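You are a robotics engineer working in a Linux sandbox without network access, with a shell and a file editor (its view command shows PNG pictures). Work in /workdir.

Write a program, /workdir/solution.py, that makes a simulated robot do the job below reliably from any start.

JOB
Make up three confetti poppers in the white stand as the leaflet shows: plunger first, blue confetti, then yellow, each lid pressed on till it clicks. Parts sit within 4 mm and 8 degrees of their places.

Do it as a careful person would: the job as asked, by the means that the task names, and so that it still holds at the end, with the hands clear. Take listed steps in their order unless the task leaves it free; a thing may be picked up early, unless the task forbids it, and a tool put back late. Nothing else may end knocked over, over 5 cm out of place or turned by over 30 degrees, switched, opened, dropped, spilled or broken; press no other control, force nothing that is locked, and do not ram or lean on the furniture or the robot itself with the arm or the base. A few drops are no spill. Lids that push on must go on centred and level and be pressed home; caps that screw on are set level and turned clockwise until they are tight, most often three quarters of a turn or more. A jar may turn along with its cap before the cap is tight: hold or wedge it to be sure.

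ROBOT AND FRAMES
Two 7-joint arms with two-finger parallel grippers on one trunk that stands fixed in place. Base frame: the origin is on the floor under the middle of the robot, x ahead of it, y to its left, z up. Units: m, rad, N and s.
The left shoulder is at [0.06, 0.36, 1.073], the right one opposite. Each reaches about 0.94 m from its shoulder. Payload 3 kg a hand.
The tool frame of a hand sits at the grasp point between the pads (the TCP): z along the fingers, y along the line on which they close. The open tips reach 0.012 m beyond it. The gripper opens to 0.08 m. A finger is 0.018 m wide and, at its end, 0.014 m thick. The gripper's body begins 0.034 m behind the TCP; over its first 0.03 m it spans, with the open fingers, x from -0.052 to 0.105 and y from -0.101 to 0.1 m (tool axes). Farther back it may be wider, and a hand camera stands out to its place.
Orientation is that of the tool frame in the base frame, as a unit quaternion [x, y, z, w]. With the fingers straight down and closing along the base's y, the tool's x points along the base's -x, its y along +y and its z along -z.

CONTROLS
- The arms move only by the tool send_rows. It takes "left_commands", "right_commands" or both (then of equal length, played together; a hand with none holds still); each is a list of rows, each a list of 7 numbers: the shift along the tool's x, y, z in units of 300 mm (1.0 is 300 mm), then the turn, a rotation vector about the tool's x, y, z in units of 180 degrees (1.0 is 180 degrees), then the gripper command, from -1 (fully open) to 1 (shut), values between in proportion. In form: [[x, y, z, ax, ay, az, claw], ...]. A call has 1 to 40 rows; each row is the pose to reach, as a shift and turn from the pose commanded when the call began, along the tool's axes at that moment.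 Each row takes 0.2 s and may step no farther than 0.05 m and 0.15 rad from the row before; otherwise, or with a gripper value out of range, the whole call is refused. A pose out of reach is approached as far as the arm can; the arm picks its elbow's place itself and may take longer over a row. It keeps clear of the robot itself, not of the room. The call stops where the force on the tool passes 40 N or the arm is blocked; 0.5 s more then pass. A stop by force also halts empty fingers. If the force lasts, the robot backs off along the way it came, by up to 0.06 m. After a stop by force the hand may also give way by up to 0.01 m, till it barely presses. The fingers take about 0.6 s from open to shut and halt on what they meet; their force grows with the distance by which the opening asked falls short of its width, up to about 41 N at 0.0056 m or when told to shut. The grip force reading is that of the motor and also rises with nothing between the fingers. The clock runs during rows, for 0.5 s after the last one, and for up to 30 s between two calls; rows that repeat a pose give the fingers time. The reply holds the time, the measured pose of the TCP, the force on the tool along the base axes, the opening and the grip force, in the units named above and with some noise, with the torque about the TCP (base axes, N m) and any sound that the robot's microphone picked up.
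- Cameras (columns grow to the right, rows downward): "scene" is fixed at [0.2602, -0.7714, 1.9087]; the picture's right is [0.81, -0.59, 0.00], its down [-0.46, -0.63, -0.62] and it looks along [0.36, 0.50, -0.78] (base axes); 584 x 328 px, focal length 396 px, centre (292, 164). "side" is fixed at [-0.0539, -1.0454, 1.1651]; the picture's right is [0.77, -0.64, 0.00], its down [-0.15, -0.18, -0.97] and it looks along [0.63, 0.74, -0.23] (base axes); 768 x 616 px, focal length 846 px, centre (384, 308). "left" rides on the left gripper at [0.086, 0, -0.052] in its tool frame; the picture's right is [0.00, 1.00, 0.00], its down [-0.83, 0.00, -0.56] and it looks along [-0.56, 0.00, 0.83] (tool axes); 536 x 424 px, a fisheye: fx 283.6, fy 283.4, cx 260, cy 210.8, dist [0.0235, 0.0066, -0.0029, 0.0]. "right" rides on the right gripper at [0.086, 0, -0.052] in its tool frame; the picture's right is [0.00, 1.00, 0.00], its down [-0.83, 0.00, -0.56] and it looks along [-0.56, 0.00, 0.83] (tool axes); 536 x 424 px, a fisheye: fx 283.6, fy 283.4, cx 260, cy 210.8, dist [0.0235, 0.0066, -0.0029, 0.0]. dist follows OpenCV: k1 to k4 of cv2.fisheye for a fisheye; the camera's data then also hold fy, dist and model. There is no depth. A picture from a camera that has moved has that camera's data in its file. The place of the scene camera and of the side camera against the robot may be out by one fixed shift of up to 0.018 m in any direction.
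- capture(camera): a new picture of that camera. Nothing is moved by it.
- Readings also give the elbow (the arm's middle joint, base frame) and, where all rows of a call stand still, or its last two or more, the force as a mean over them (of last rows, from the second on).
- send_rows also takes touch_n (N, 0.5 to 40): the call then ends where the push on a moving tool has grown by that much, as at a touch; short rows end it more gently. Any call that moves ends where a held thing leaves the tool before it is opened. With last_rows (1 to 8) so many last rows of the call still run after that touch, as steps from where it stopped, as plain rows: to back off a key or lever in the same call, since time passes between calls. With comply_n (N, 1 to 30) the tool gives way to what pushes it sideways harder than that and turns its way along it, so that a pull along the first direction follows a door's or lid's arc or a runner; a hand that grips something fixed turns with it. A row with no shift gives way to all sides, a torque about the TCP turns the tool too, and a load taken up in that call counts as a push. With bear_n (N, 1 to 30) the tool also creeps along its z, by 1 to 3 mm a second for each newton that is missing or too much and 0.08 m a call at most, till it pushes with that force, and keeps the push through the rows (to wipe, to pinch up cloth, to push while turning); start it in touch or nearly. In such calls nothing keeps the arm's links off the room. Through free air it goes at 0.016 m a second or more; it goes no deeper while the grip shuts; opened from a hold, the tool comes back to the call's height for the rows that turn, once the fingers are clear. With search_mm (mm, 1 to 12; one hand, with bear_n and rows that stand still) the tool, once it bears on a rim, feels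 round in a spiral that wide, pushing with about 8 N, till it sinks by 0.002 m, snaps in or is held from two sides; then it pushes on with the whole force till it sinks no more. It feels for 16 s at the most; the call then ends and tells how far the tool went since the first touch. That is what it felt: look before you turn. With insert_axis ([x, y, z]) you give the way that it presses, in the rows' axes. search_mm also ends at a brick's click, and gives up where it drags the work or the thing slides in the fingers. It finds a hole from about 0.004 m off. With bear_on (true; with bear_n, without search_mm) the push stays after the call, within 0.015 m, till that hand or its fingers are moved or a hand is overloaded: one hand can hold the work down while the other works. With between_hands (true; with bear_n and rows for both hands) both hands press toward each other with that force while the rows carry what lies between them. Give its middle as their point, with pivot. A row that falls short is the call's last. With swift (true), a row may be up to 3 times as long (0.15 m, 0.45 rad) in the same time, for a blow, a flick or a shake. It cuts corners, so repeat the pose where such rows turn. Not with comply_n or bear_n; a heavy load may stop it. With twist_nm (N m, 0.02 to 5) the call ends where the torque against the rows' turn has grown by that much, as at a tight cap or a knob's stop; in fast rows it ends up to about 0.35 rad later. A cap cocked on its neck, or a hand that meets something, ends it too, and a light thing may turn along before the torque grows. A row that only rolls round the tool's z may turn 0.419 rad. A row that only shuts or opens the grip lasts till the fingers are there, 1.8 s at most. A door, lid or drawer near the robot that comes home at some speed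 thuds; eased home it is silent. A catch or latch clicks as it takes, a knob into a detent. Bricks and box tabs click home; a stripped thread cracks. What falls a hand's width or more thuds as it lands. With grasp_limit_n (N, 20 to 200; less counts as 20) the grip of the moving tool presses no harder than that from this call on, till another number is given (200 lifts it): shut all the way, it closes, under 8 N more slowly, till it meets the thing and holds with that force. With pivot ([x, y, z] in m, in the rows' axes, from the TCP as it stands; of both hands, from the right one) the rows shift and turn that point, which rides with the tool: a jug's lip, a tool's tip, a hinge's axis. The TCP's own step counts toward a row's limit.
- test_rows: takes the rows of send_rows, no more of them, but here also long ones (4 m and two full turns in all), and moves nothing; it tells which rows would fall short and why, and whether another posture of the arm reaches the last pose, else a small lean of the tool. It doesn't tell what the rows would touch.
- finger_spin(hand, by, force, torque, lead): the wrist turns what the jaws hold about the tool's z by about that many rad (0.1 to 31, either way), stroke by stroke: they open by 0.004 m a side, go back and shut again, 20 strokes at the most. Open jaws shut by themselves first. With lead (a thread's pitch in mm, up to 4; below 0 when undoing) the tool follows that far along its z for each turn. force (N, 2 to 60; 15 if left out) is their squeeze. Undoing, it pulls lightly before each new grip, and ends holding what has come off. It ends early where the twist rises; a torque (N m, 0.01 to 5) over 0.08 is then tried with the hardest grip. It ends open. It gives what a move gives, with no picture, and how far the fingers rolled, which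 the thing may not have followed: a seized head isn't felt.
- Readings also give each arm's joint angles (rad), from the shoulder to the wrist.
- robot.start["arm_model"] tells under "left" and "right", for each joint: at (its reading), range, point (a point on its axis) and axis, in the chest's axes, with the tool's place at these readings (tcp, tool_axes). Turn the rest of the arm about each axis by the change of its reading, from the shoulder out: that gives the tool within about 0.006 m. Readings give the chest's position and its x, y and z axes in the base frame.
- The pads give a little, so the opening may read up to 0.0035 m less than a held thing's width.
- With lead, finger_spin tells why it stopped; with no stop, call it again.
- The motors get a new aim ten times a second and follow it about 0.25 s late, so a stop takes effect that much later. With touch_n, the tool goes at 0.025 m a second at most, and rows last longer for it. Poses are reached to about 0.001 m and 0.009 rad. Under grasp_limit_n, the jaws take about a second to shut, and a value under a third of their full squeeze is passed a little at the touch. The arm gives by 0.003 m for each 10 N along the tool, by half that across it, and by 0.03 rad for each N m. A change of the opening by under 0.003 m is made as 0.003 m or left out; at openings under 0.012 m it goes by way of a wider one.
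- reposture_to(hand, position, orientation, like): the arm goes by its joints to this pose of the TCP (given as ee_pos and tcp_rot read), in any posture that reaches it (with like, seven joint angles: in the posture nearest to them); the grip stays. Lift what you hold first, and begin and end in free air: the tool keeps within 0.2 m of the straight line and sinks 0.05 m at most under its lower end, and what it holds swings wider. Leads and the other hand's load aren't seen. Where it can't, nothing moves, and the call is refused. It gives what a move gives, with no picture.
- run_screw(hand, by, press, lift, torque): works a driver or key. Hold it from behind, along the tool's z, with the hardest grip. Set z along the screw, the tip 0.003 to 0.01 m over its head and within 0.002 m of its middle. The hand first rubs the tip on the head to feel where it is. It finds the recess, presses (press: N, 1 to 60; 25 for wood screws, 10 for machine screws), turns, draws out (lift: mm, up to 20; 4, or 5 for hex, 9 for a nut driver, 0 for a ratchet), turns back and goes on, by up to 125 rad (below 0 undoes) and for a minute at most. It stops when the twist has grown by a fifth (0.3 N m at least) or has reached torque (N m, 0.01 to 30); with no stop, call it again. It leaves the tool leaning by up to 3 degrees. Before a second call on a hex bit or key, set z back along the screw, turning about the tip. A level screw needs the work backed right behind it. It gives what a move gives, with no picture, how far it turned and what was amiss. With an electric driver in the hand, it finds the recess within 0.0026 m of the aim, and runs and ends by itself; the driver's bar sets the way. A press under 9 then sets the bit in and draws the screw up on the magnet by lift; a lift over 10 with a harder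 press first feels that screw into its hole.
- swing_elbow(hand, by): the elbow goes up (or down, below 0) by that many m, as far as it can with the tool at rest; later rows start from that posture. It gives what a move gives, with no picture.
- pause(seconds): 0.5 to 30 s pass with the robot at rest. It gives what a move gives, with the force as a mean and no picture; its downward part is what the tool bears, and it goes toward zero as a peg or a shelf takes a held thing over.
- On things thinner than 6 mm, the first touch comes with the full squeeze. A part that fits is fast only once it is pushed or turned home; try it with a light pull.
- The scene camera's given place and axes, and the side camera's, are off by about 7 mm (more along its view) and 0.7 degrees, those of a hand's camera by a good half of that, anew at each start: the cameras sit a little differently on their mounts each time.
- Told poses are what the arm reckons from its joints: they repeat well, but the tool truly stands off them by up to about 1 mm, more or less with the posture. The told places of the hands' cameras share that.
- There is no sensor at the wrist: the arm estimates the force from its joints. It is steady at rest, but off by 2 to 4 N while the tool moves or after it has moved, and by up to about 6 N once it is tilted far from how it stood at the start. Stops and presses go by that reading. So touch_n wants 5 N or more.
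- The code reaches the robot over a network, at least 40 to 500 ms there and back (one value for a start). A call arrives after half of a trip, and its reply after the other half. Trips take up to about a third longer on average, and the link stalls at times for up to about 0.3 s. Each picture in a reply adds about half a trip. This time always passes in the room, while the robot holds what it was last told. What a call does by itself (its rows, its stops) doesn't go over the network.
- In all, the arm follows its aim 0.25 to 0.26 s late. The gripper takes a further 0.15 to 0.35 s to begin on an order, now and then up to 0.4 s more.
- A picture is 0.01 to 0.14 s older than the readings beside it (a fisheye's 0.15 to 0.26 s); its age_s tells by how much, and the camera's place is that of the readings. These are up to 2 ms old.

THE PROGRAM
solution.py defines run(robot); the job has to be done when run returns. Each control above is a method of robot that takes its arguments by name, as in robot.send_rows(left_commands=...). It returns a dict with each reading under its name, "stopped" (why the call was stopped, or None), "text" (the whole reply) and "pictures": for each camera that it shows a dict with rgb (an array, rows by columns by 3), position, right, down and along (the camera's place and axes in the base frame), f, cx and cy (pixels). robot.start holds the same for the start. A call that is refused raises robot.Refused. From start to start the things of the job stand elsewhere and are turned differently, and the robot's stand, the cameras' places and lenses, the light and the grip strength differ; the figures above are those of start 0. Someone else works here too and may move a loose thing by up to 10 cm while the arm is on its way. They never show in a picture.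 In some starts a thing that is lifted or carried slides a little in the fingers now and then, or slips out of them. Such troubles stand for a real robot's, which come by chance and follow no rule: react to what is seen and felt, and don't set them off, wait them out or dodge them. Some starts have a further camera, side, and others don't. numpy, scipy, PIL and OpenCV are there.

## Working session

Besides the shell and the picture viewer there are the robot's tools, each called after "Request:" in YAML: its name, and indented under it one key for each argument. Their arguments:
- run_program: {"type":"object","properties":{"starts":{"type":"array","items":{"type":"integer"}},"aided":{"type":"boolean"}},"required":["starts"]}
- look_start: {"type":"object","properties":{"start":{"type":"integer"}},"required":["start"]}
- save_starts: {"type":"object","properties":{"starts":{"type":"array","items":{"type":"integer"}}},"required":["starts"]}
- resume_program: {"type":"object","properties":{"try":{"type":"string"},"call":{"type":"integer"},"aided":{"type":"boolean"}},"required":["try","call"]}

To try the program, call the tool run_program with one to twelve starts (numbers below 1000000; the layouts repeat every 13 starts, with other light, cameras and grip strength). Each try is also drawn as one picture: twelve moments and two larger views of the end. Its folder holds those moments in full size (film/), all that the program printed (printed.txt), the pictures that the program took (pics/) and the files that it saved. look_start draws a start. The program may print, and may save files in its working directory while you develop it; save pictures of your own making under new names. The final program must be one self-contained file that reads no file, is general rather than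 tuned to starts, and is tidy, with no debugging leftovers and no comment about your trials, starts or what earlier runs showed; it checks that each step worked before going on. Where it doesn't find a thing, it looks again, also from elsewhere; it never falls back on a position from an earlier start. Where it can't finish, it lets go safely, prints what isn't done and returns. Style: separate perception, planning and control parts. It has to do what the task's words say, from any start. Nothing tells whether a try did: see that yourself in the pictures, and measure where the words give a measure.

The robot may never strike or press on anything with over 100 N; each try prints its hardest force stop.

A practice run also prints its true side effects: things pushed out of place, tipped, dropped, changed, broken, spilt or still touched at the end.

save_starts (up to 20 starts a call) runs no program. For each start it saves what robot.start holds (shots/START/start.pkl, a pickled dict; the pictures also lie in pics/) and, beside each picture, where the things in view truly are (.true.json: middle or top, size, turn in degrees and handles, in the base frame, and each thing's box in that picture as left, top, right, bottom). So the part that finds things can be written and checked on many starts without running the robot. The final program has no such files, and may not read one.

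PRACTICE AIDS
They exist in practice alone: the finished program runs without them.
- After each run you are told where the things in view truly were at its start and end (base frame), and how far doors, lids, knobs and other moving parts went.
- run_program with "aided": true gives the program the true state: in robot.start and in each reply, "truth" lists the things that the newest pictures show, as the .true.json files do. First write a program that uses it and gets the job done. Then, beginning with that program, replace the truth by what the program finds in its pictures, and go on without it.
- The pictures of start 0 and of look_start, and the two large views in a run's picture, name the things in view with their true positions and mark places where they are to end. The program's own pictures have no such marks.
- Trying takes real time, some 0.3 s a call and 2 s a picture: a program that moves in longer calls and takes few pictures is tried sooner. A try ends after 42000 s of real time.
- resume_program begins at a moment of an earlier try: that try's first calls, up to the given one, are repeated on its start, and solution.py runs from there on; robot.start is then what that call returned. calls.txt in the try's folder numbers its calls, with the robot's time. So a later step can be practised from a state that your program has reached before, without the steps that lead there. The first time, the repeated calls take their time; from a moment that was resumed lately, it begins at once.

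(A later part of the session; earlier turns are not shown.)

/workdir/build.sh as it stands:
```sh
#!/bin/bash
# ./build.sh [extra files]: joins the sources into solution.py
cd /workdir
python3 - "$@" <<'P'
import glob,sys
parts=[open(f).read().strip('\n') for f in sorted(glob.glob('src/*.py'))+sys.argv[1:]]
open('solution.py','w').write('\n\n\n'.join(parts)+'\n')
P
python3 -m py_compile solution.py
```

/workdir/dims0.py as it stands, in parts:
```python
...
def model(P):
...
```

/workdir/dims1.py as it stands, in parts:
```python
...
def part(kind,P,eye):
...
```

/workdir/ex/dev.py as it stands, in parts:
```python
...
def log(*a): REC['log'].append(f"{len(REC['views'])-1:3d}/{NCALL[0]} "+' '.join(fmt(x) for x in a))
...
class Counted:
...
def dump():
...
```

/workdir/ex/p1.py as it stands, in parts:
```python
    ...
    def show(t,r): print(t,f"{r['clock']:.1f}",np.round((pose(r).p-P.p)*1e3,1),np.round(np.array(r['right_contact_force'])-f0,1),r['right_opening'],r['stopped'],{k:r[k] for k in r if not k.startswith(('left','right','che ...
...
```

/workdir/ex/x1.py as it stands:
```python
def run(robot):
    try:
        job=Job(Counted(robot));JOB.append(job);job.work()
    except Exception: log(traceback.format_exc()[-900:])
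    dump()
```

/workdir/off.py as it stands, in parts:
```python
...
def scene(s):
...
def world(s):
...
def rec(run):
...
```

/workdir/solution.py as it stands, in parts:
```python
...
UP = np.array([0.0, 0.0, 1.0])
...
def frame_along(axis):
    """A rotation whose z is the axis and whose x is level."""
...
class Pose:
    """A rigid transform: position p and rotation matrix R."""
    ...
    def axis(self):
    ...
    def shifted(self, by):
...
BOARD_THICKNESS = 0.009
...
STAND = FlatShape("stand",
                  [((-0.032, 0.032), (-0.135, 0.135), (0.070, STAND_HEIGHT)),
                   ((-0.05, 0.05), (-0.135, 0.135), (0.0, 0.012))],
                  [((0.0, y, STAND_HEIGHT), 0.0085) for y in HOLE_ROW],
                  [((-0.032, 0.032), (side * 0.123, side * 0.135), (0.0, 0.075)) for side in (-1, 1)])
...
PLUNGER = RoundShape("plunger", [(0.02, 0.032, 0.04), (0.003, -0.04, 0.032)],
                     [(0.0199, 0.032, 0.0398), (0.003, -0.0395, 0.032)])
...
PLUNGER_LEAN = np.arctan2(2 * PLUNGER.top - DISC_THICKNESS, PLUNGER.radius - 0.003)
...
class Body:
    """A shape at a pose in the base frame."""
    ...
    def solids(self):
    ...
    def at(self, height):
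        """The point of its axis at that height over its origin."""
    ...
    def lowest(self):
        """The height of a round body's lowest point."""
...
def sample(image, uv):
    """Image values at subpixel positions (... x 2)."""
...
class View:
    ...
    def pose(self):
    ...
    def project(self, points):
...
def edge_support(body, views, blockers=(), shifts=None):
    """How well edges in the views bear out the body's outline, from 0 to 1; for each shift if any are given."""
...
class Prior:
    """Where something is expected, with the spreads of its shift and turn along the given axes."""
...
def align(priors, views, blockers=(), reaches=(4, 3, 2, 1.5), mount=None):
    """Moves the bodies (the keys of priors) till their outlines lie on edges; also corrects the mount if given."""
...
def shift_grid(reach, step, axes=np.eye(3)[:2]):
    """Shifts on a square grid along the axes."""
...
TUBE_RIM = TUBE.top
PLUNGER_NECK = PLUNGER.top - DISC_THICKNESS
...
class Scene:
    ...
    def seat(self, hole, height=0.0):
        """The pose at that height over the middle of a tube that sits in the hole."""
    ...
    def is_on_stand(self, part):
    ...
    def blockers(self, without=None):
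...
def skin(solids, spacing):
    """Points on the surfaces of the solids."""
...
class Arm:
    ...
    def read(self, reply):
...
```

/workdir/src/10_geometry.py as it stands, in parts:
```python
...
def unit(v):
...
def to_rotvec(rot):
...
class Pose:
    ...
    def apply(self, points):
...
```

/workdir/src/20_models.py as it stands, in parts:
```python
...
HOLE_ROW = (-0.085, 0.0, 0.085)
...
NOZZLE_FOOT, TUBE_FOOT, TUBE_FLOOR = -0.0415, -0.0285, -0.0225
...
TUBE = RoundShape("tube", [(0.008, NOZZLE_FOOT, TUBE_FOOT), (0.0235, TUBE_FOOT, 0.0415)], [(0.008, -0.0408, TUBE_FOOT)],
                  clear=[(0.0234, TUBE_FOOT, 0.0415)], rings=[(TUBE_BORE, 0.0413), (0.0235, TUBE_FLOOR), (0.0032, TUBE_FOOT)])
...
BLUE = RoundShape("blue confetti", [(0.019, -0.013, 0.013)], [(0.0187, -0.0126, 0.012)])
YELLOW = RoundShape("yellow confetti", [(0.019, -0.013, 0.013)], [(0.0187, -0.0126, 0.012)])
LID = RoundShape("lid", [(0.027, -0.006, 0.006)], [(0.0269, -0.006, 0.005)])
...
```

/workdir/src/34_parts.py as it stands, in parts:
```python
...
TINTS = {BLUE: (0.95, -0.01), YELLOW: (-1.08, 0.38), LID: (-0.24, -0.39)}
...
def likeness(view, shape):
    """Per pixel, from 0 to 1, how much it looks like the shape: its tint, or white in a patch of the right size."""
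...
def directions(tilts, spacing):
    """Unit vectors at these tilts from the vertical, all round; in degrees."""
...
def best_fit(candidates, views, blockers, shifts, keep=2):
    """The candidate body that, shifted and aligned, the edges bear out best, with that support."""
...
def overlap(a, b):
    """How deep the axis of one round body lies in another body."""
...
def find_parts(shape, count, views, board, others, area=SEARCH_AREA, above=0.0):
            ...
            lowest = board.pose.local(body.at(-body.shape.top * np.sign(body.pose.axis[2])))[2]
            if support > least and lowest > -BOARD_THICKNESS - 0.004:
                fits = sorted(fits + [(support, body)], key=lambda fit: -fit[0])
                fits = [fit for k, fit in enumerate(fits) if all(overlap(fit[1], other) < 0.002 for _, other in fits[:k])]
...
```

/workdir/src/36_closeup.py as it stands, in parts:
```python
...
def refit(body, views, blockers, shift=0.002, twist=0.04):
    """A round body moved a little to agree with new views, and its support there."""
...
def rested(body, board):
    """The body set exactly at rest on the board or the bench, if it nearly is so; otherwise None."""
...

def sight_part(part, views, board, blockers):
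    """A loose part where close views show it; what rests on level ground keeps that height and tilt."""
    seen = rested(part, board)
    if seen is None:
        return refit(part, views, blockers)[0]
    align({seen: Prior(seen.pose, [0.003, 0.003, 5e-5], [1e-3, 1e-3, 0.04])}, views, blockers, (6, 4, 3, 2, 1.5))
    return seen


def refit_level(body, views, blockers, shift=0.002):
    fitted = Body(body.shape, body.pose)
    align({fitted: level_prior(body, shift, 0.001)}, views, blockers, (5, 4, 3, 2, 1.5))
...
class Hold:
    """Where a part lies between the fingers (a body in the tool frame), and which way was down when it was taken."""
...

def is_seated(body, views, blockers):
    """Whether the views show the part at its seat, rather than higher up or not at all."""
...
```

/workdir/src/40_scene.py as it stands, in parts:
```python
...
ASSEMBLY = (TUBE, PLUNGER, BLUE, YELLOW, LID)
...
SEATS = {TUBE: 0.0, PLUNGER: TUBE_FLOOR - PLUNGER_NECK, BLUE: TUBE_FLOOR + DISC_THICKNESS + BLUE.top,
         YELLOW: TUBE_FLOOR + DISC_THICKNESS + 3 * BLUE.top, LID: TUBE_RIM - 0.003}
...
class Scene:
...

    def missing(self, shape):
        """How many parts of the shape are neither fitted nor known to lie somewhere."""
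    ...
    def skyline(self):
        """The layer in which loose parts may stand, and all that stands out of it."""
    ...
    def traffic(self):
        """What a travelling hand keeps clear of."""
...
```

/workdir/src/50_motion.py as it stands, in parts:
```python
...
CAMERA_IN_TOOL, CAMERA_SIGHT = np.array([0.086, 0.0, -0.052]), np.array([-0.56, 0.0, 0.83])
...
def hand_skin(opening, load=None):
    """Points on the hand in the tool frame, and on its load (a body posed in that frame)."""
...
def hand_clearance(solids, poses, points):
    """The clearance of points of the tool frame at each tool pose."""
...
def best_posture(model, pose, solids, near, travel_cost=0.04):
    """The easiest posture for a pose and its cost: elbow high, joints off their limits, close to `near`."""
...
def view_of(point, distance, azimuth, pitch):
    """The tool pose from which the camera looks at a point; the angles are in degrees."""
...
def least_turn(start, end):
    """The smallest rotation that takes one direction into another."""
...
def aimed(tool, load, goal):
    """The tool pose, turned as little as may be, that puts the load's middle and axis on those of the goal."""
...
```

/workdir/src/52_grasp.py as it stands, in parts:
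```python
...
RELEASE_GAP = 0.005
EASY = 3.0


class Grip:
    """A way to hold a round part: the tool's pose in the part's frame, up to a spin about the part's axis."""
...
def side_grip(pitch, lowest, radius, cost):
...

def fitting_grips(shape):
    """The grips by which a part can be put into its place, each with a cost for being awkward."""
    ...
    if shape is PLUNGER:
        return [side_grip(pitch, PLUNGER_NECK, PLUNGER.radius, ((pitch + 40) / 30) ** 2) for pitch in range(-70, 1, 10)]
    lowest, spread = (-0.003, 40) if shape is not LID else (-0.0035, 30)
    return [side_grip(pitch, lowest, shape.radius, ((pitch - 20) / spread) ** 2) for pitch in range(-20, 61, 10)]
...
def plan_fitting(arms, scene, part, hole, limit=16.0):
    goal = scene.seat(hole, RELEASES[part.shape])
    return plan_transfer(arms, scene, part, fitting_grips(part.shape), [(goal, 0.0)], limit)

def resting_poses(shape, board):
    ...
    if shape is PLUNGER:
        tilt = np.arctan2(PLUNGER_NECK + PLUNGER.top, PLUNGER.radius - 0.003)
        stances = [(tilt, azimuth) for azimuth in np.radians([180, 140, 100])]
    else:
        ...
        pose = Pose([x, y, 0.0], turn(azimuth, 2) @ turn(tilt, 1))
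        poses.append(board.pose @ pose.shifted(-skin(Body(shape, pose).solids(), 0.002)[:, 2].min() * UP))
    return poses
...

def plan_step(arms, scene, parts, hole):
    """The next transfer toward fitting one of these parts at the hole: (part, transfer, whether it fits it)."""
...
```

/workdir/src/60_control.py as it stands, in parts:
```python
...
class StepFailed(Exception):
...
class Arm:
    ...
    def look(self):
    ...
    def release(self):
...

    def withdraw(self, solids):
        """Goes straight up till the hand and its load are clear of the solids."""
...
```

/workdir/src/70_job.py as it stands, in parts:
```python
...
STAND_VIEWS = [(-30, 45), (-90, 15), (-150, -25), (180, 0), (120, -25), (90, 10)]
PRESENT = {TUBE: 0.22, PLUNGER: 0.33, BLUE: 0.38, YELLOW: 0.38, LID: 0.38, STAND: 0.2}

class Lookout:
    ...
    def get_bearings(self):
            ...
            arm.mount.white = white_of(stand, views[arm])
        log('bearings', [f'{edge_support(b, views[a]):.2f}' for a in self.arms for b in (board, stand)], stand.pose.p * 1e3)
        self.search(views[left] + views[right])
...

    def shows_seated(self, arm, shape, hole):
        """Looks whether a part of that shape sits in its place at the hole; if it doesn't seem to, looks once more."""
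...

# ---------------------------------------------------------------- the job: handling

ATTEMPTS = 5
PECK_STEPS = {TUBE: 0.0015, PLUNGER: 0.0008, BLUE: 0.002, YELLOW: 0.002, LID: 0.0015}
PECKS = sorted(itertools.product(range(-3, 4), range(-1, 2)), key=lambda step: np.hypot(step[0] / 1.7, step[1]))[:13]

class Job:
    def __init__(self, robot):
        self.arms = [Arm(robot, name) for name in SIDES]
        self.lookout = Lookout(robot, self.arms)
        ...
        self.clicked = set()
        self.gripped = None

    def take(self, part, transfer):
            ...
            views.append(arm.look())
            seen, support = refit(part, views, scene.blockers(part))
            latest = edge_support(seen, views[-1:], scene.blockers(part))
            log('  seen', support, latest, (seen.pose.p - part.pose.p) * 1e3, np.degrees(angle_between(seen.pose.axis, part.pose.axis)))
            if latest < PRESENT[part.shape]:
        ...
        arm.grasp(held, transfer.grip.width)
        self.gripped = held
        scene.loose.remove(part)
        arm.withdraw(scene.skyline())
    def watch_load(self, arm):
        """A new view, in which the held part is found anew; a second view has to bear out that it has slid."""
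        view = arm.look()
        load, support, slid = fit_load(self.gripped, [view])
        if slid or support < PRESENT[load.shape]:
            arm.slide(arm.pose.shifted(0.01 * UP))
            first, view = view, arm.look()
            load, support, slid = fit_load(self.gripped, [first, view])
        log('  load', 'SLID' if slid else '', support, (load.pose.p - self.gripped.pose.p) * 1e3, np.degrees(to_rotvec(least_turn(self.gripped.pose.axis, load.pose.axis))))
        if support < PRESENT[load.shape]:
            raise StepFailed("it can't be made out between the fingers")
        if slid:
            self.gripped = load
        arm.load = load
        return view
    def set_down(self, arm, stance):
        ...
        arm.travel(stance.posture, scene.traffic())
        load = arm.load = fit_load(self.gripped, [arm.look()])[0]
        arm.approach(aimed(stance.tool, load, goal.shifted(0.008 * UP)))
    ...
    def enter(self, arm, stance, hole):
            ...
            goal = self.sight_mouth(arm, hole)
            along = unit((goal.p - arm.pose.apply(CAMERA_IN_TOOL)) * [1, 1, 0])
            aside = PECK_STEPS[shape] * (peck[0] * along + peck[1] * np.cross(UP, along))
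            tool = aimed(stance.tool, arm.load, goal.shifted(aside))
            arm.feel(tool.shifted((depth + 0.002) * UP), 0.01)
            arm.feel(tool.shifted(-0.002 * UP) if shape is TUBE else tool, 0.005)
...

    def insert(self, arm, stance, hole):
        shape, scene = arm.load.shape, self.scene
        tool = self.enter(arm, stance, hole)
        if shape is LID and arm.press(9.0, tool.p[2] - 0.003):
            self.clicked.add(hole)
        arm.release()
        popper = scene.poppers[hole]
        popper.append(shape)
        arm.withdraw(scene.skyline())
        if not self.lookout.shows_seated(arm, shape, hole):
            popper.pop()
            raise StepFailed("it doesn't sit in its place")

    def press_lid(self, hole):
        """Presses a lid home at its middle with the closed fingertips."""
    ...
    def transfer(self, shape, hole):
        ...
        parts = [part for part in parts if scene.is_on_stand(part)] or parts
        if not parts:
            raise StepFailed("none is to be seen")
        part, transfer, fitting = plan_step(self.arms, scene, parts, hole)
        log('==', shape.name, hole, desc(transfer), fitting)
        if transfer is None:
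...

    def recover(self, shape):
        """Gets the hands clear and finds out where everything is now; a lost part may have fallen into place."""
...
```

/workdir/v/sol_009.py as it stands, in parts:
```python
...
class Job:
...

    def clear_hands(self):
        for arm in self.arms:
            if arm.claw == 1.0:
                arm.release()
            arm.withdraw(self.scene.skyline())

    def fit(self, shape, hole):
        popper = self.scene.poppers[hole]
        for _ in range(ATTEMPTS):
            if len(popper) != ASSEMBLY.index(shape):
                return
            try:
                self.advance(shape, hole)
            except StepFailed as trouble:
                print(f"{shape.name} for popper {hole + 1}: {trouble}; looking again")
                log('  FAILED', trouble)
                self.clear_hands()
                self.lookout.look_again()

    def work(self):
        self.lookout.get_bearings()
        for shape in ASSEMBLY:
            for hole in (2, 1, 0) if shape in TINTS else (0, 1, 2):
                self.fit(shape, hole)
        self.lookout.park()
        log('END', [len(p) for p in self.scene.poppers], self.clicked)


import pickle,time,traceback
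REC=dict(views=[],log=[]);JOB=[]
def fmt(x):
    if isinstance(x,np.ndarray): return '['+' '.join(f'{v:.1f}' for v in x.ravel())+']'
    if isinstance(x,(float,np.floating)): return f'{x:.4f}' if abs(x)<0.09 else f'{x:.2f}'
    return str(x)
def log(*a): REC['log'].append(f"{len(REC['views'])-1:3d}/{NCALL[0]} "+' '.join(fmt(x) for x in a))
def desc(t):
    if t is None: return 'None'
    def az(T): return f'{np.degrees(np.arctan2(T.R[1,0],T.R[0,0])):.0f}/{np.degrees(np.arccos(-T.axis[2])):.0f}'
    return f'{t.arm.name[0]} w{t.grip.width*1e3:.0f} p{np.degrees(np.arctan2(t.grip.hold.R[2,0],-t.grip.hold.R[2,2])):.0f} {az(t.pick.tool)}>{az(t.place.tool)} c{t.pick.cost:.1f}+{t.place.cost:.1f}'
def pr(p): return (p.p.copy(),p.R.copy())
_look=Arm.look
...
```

View /workdir/v/a.png

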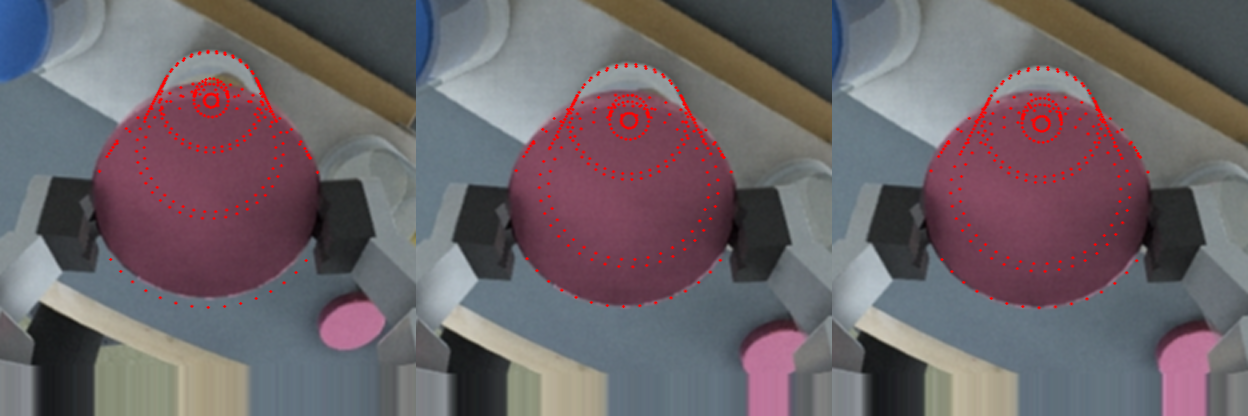

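```bash
cd /workdir && python3 - <<'E'
def sub(f,a,b):
    s=open(f).read();assert s.count(a)==1,(f,a,s.count(a));open(f,'w').write(s.replace(a,b))
def between(f,a,b,new):
    s=open(f).read();i=s.index(a);j=s.index(b,i) if b else len(s);open(f,'w').write(s[:i]+new+s[j:])
f='src/36_closeup.py'
between(f,'def sight_part','def refit_level','''def sight_part(part, views, board, blockers):
    """A loose part where close views show it; what rests on level ground keeps that height and tilt."""
    free, support = refit(part, views, blockers)
    level = rested(part, board)
    if level is None:
        return free
    align({level: Prior(level.pose, [0.003, 0.003, 5e-5], [1e-3, 1e-3, 0.04])}, views, blockers, (6, 4, 3, 2, 1.5))
    return level if edge_support(level, views, blockers) > support - 0.08 else free


''')
between(f,'def is_seated',None,'''def has_colour(body, views):
    """Whether the top of a coloured part shows its colour; a white one has none to show."""
    top = body.at(body.shape.top) + shift_grid(0.008, 0.004)
    return body.shape not in TINTS or np.mean([sample(likeness(view, body.shape), view.project(top)) for view in views]) > 0.5


def is_seated(body, views, blockers):
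    """Whether the views show the part at its seat, rather than higher up or not at all."""
    heights, shifts = np.arange(-0.002, 0.08, 0.002), shift_grid(0.002, 0.001)
    support = [edge_support(Body(body.shape, body.pose.shifted(height * UP)), views, blockers, shifts).max()
               for height in heights]
    log('    seated', max(support), heights[np.argmax(support)], has_colour(body, views))
    return heights[np.argmax(support)] < 0.007 and max(support) > 0.22 and has_colour(body, views)


def find_perched(shape, rim, views, blockers):
    """The part, if the views show one, that has stayed on or in the mouth of a tube instead of going down."""
    top = rim + 0.014 * UP
    guesses = [Body(shape, Pose(top - shape.top * axis, frame_along(axis))) for axis in directions((0, 8, 16, 24), 12)]
    support, body = best_fit(guesses, views, blockers, shift_grid(0.012, 0.002, np.eye(3)), keep=4)
    log('    perched', support, (body.at(shape.top) - rim) * 1e3, np.degrees(np.arccos(body.pose.axis[2])))
    return [body] if support > 0.4 and has_colour(body, views) else []
''')
f='src/34_parts.py'
sub(f,'''            if support > least and lowest > -BOARD_THICKNESS - 0.004:
''','''            if support > least and lowest > -BOARD_THICKNESS - 0.004 and all(overlap(body, b) < 0.002 for b in others):
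''')
f='src/52_grasp.py'
sub(f,'def fitting_grips(shape):','def fitting_grips(shape, perched=False):')
sub(f,'''        return [side_grip(pitch, PLUNGER_NECK, PLUNGER.radius, ((pitch + 40) / 30) ** 2) for pitch in range(-70, 1, 10)]
''','''        lowest = PLUNGER_NECK + (0.002 if perched else 0.0)
        return [side_grip(pitch, lowest, PLUNGER.radius, ((pitch + 40) / 30) ** 2) for pitch in range(-70, 1, 10)]
''')
sub(f,'fitting_grips(part.shape), [(goal','fitting_grips(part.shape, scene.is_on_stand(part)), [(goal')
sub(f,'''        tilt = np.arctan2(PLUNGER_NECK + PLUNGER.top, PLUNGER.radius - 0.003)
        stances = [(tilt, azimuth)''','''        stances = [(PLUNGER_LEAN, azimuth)''')
sub(f,'-skin(Body(shape, pose).solids(), 0.002)[:, 2].min() * UP','-Body(shape, pose).lowest() * UP')
E
./build.sh; export OMP_NUM_THREADS=1; cat > t_x.py <<'E'
from off import *
import solution
solution.log=lambda *a:print(*[np.round(x,2) if not isinstance(x,str) else x for x in a])
R=rec('011_start20')
for ks in ([62],[62,63],[75,76]):
    V=[R[k] for k in ks];sc=V[-1].scene
    if len(sc.poppers[2])>1: sc.poppers[2].pop()
    t=time.time();b=find_perched(PLUNGER,sc.seat(2,TUBE_RIM).p,V,sc.blockers());print(b and b[0].pose.p,time.time()-t)
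# views with nothing perched: the seat checks of tubes (empty) and of seated plungers
n=0
for run in ('011_start17','011_start20','011_start22'):
  R=rec(run);cur=None
  for l in R.log:
    w=l.split()
    if '==' in w: cur=(w[2],int([x for x in w[3:5] if x.isdigit()][0]))
    if 'seated' in w and cur[0] in('tube','plunger') and cur[1]<2:
        k=int(l.split('/')[0]);v=R[k];print(run,k,cur,end='');find_perched(PLUNGER,v.scene.seat(cur[1],TUBE_RIM).p,[v],v.scene.blockers())
E
python3 t_x.py
```

```text
    perched 0.52 [ 2.64 -4.62 10.65] 3.47
[0.8011 0.1518 0.8719] 0.37612128257751465
    perched 0.51 [ 3.49 -4.66 10.3 ] 3.03
[0.8024 0.1517 0.8715] 0.7713053226470947
    perched 0.51 [ 3.62 -4.16 10.45] 2.65
[0.8029 0.1521 0.8713] 0.7700691223144531
011_start17 26 ('tube', 0)    perched 0.32 [-1.55  3.45 18.27] 14.2
011_start17 32 ('tube', 1)    perched 0.33 [ -6.69 -12.08  22.43] 14.35
011_start17 47 ('plunger', 0)    perched 0.48 [-12.96   5.22  23.34] 12.07
011_start17 57 ('plunger', 1)    perched 0.37 [-11.32 -12.38  22.85] 13.06
011_start20 25 ('tube', 0)    perched 0.49 [-2.98  1.8  19.02] 12.0
011_start20 31 ('tube', 1)    perched 0.34 [ 5.2   0.2  17.19] 13.47
011_start20 43 ('plunger', 0)    perched 0.35 [13.53  2.77 14.37] 15.34
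011_start20 52 ('plunger', 1)    perched 0.24 [12.51 -8.12 26.5 ] 17.55
011_start22 25 ('tube', 0)    perched 0.48 [ 0.11 -0.01 20.98] 12.92
011_start22 31 ('tube', 1)    perched 0.27 [-2.63 -2.08 21.7 ] 12.92
011_start22 45 ('plunger', 0)    perched 0.36 [-14.48  -1.06  23.43] 13.67
011_start22 51 ('plunger', 1)    perched 0.29 [-16.91  -9.2   25.33] 13.02
```

```bash
cd /workdir && cat > ed.py <<'E'
def sub(f,a,b):
    s=open(f).read();assert s.count(a)==1,(f,a,s.count(a));open(f,'w').write(s.replace(a,b))
def between(f,a,b,new):
    s=open(f).read();i=s.index(a);j=s.index(b,i) if b else len(s);open(f,'w').write(s[:i]+new+s[j:])
E
python3 - <<'E'
from ed import *
f='src/70_job.py'
sub(f,'''PRESENT = {''','''MOUTH_VIEWS = [(-35, 20), (-70, 15), (0, 25), (-90, 10), (-55, 35), (-20, 40), (-120, 0)]
WALL_VIEWS = [(180, -20), (150, -20), (165, -15), (135, -20), (-150, -20), (120, -30)]
PRESENT = {''')
between(f,'    def shows_seated','# ---------------------------------------------------------------- the job: handling','''    def hole_views(self, arm, shape, hole):
        """Yields up to three close views of a tube: into its mouth for a coloured part, else through its wall."""
        height, distance, angles = (TUBE_RIM, 0.15, MOUTH_VIEWS) if shape in TINTS else (TUBE_FOOT, 0.2, WALL_VIEWS)
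        point, count = self.scene.seat(hole, height).p, 0
        for arm in sorted(self.arms, key=lambda other: other is not arm):
            poses = (view_of(point, distance, arm.model.side * azimuth, pitch) for azimuth, pitch in angles)
            for count, view in zip(range(1, 4), self.tour(arm, poses)):
                yield view
            if count:
                return

    def inspect(self, arm, shape, hole):
        """Looks for a part at the hole; notes it as fitted if it sits in its place, as loose if it is perched above."""
        scene, views, seated = self.scene, [], False
        scene.poppers[hole].append(shape)
        try:
            for view in self.hole_views(arm, shape, hole):
                views.append(view)
                seated = is_seated(Body(shape, scene.seat(hole, SEATS[shape])), views, scene.blockers())
                if seated:
                    return True
        finally:
            if not seated:
                scene.poppers[hole].pop()
        if views and shape is not TUBE:
            scene.loose += find_perched(shape, scene.seat(hole, TUBE_RIM).p, views, scene.blockers())
        return False


''')
sub(f,'''        self.gripped = None
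''','''        self.hold = None
        self.upset = False
        self.vain_searches = dict.fromkeys(ASSEMBLY, 0)
''')
sub(f,'''            seen, support = refit(part, views, scene.blockers(part))
            latest = edge_support(seen, views[-1:], scene.blockers(part))
            log('  seen', support, latest,''','''            seen = sight_part(part, views, scene.board, scene.blockers(part))
            latest = edge_support(seen, views[-1:], scene.blockers(part))
            log('  seen', latest,''')
sub(f,'''        self.gripped = held
''','''        self.hold = Hold(held, arm.pose)
''')
between(f,'        view = arm.look()\n        load, support, slid','        if support < PRESENT[load.shape]:\n            raise','''        view = arm.look()
        load, support, slid = self.hold.fit([view])
        if slid or support < PRESENT[load.shape]:
            arm.slide(arm.pose.shifted(0.01 * UP))
            first, view = view, arm.look()
            load, support, slid = self.hold.fit([first, view])
        log('  load', 'SLID' if slid else '', support, (load.pose.p - self.hold.load.pose.p) * 1e3, np.degrees(to_rotvec(least_turn(self.hold.load.pose.axis, load.pose.axis))))
''')
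sub(f,'            self.gripped = load\n','            self.hold.load = load\n')
sub(f,'fit_load(self.gripped, [arm.look()])[0]','self.hold.fit([arm.look()])[0]')
sub(f,'''            along = unit((goal.p - arm.pose.apply(CAMERA_IN_TOOL)) * [1, 1, 0])
            aside = PECK_STEPS[shape] * (peck[0] * along + peck[1] * np.cross(UP, along))
            tool = aimed(stance.tool, arm.load, goal.shifted(aside))
''','''            tool = aimed(stance.tool, arm.load, beside(shape, goal, arm.pose.apply(CAMERA_IN_TOOL), peck))
''')
between(f,'PECK_STEPS = ','\n\nclass Job','')
between(f,'    def insert(','    def press_lid','''    def insert(self, arm, stance, hole):
        shape, clicks = arm.load.shape, arm.clicks
        tool = self.enter(arm, stance, hole)
        if shape is LID and (arm.clicks > clicks or arm.press(9.0, tool.p[2] - 0.003)):
            self.clicked.add(hole)
        arm.release()
        arm.withdraw(self.scene.skyline() + Body(TUBE, self.scene.seat(hole, LID.top)).solids())
        if not self.lookout.inspect(arm, shape, hole):
            self.clicked.discard(hole)
            raise StepFailed("it doesn't sit in its place")

''')
sub(f,'''        if not parts:
            raise StepFailed("none is to be seen")
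''','''        if not parts:
            self.vain_searches[shape] += 1
            raise StepFailed("none is to be seen")
''')
between(f,'    def recover(',None,'''    def clear_hands(self):
        for arm in self.arms:
            arm.let_go()
            arm.withdraw(self.scene.skyline())

    def recover(self):
        """Gets the hands clear and finds out where everything is now; a lost part may have fallen into its tube."""
        scene = self.scene
        self.clear_hands()
        self.lookout.look_again()
        for hole in range(len(HOLE_ROW)):
            shape = scene.due(hole)
            if shape and scene.missing(shape):
                self.lookout.inspect(self.arms[shape in TINTS], shape, hole)
        self.upset = False

    def fit(self, shape, hole):
        """Gets a part of that shape into its place at the hole, with a few attempts."""
        scene = self.scene
        for _ in range(ATTEMPTS):
            try:
                if self.upset:
                    self.recover()
                if scene.due(hole) is shape and self.vain_searches[shape] <= len(SURVEY_SHIFTS):
                    self.transfer(shape, hole)
                if LID in scene.poppers[hole] and hole not in self.clicked:
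                    self.press_lid(hole)
            except StepFailed as trouble:
                print(f"{shape.name} for popper {hole + 1}: {trouble}; looking again")
                log('  FAILED', trouble)
                self.upset = True

    def work(self):
        self.lookout.get_bearings()
        for shape in ASSEMBLY:
            for hole in 2 * ((2, 1, 0) if shape in TINTS else (0, 1, 2)):
                self.fit(shape, hole)
        self.lookout.park()
        log('END', [len(p) for p in self.scene.poppers], self.clicked)
''')
sub('src/40_scene.py','''    def missing(self''','''    def due(self, hole):
        """The shape that comes next at the hole, or None if its popper has all its parts."""
        return (ASSEMBLY + (None,))[len(self.poppers[hole])]

    def missing(self''')
sub('src/52_grasp.py','''def plan_step(''','''def beside(shape, goal, eye, peck):
    """The goal moved by so many steps along and across the line of sight; a plunger swings about its disc."""
    along = unit((goal.p - eye) * [1, 1, 0])
    aside = PECK_STEPS[shape] * (peck[0] * along + peck[1] * np.cross(UP, along))
    if shape is not PLUNGER:
        return goal.shifted(aside)
    axes = least_turn(goal.axis, (PLUNGER_NECK + PLUNGER.top) * goal.axis - aside) @ goal.R
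    return Pose(goal.apply(PLUNGER_NECK * UP) - PLUNGER_NECK * axes[:, 2], axes)


def plan_step(''')
sub('src/52_grasp.py','''EASY = 3.0
''','''EASY = 3.0
PECK_STEPS = {TUBE: 0.0015, PLUNGER: 0.001, BLUE: 0.002, YELLOW: 0.002, LID: 0.0015}
PECKS = sorted(itertools.product(range(-3, 4), range(-1, 2)), key=lambda step: np.hypot(step[0] / 1.7, step[1]))[:13]
''')
sub('src/60_control.py','''    def withdraw(self''','''    def let_go(self):
        """Opens the fingers if they are shut; a load is first lowered till it bears."""
        if self.load:
            self.feel(self.pose.shifted(-0.25 * UP))
        if self.claw == 1.0:
            self.release()

    def withdraw(self''')
E
./build.sh; sed -n 95,112p src/70_job.py; export OMP_NUM_THREADS=1; cat > t_x.py <<'E'
from off import *
for s in range(13):
    sc,arms=world(s);sc.loose=[];sc.poppers=[[TUBE,PLUNGER,BLUE,YELLOW,LID] for _ in range(3)];o=f'{s} by={sc.board.pose.p[1]:.2f} '
    for h,d,A in ((TUBE_RIM,0.15,MOUTH_VIEWS),(TUBE_FOOT,0.2,WALL_VIEWS)):
        for arm in arms:
            o+=' '+arm.name[0]+':'
            for hole in range(3):
                n=0
                for az,p in A:
                    P=view_of(sc.seat(hole,h).p,d,arm.model.side*az,p);q,_=best_posture(arm.model,P,sc.traffic(),arm.joints)
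                    n+=q is not None and hand_clearance(sc.traffic(),[P],hand_skin(0.08))[0]>=0.004
                o+=str(n)
    print(o)
E
python3 t_x.py
```

```text
            poses = (view_of(point, distance, arm.model.side * azimuth, pitch) for azimuth, pitch in angles)
            for count, view in zip(range(1, 4), self.tour(arm, poses)):
                yield view
            if count:
                return

    def inspect(self, arm, shape, hole):
        """Looks for a part at the hole; notes it as fitted if it sits in its place, as loose if it is perched above."""
        scene, views, seated = self.scene, [], False
        scene.poppers[hole].append(shape)
        try:
            for view in self.hole_views(arm, shape, hole):
                views.append(view)
                seated = is_seated(Body(shape, scene.seat(hole, SEATS[shape])), views, scene.blockers())
                if seated:
                    return True
        finally:
            if not seated:
0 by=-0.03  l:446 r:764 l:456 r:655
1 by=0.02  l:467 r:744 l:556 r:654
2 by=0.02  l:467 r:744 l:556 r:654
3 by=0.02  l:467 r:644 l:556 r:654
4 by=0.02  l:467 r:644 l:556 r:654
5 by=0.02  l:467 r:744 l:556 r:654
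6 by=0.07  l:477 r:642 l:556 r:654
7 by=0.07  l:477 r:642 l:556 r:654
8 by=0.12  l:677 r:442 l:556 r:642
9 by=0.12  l:677 r:442 l:556 r:642
10 by=0.02  l:467 r:744 l:556 r:654
11 by=0.02  l:467 r:644 l:556 r:654
12 by=-0.03  l:446 r:764 l:456 r:655
```

```bash
cd /workdir && grep -h bearings runs/009*/log.txt runs/011*/log.txt | cut -c1-100; python3 - <<'E'
from ed import *
f='src/70_job.py'
sub(f,'''        log('bearings', ''','''        if min(edge_support(body, views[arm]) for body in (board, stand) for arm in self.arms) < PRESENT[STAND]:
            raise StepFailed("the stand or the board can't be made out")
        log('bearings', ''')
between(f,'    def work(self):',None,'''    def attempt(self, step):
        """Whether a step worked, with a few attempts."""
        for _ in range(ATTEMPTS):
            try:
                step()
                return True
            except StepFailed as trouble:
                print(f"Trouble: {trouble}")
                log('  FAILED', trouble)
        return False

    def work(self):
        if self.attempt(self.lookout.get_bearings):
            for shape in ASSEMBLY:
                for hole in 2 * ((2, 1, 0) if shape in TINTS else (0, 1, 2)):
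                    self.fit(shape, hole)

    def finish(self):
        """Lets go, parks the hands and tells what has been done."""
        if not (self.attempt(self.clear_hands) and self.attempt(self.lookout.park)):
            print("Not done: the hands could not be parked.")
        for hole, popper in enumerate(self.scene.poppers):
            if len(popper) < len(ASSEMBLY):
                print(f"Not done: popper {hole + 1} lacks its " + ", ".join(shape.name for shape in ASSEMBLY[len(popper):]))
            elif hole not in self.clicked:
                print(f"Not done: the lid of popper {hole + 1} has not clicked.")
            else:
                print(f"Popper {hole + 1} is made up and its lid has clicked.")
        log('END', [len(p) for p in self.scene.poppers], self.clicked)


def run(robot):
    job = Job(robot)
    try:
        job.work()
    finally:
        job.finish()
''')
open('ex/x1.py','w').write('''def run(robot):
    try:
        job=Job(Counted(robot));JOB.append(job)
        try: job.work()
        finally: job.finish()
    except Exception: log(traceback.format_exc()[-900:])
    dump()
''')
E
./build.sh ex/dev.py ex/x1.py && python3 -m pyflakes solution.py 2>/dev/null | head
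```

```text
 20/85 bearings ['0.76', '0.86', '0.58', '0.88'] [800.1 -29.8 749.0]
 20/85 bearings ['0.84', '0.89', '0.64', '0.87'] [800.7 20.4 748.8]
 20/85 bearings ['0.79', '0.87', '0.58', '0.80'] [799.7 19.7 748.8]
 20/85 bearings ['0.82', '0.86', '0.61', '0.83'] [799.6 19.9 748.1]
 20/85 bearings ['0.83', '0.89', '0.55', '0.80'] [799.8 19.8 748.4]
 20/84 bearings ['0.79', '0.89', '0.62', '0.83'] [800.2 20.2 749.0]
 19/83 bearings ['0.82', '0.91', '0.55', '0.78'] [799.4 69.8 748.7]
 19/82 bearings ['0.74', '0.88', '0.54', '0.74'] [800.1 69.7 749.1]
 19/83 bearings ['0.84', '0.90', '0.58', '0.78'] [799.1 120.0 748.6]
 19/83 bearings ['0.81', '0.89', '0.59', '0.80'] [798.8 118.5 750.2]
```

```bash
cd /workdir && python3 - <<'E'
from ed import *
sub('src/70_job.py','for arm in self.arms) < PRESENT[STAND]:','for arm in self.arms) < 1.5 * PRESENT[STAND]:')
E
./build.sh ex/dev.py ex/x1.py && grep -n "def run\|def finish\|def attempt" solution.py
```

```text
1709:    def attempt(self, step):
1726:    def finish(self):
1740:def run(robot):
1789:def run(robot):
```

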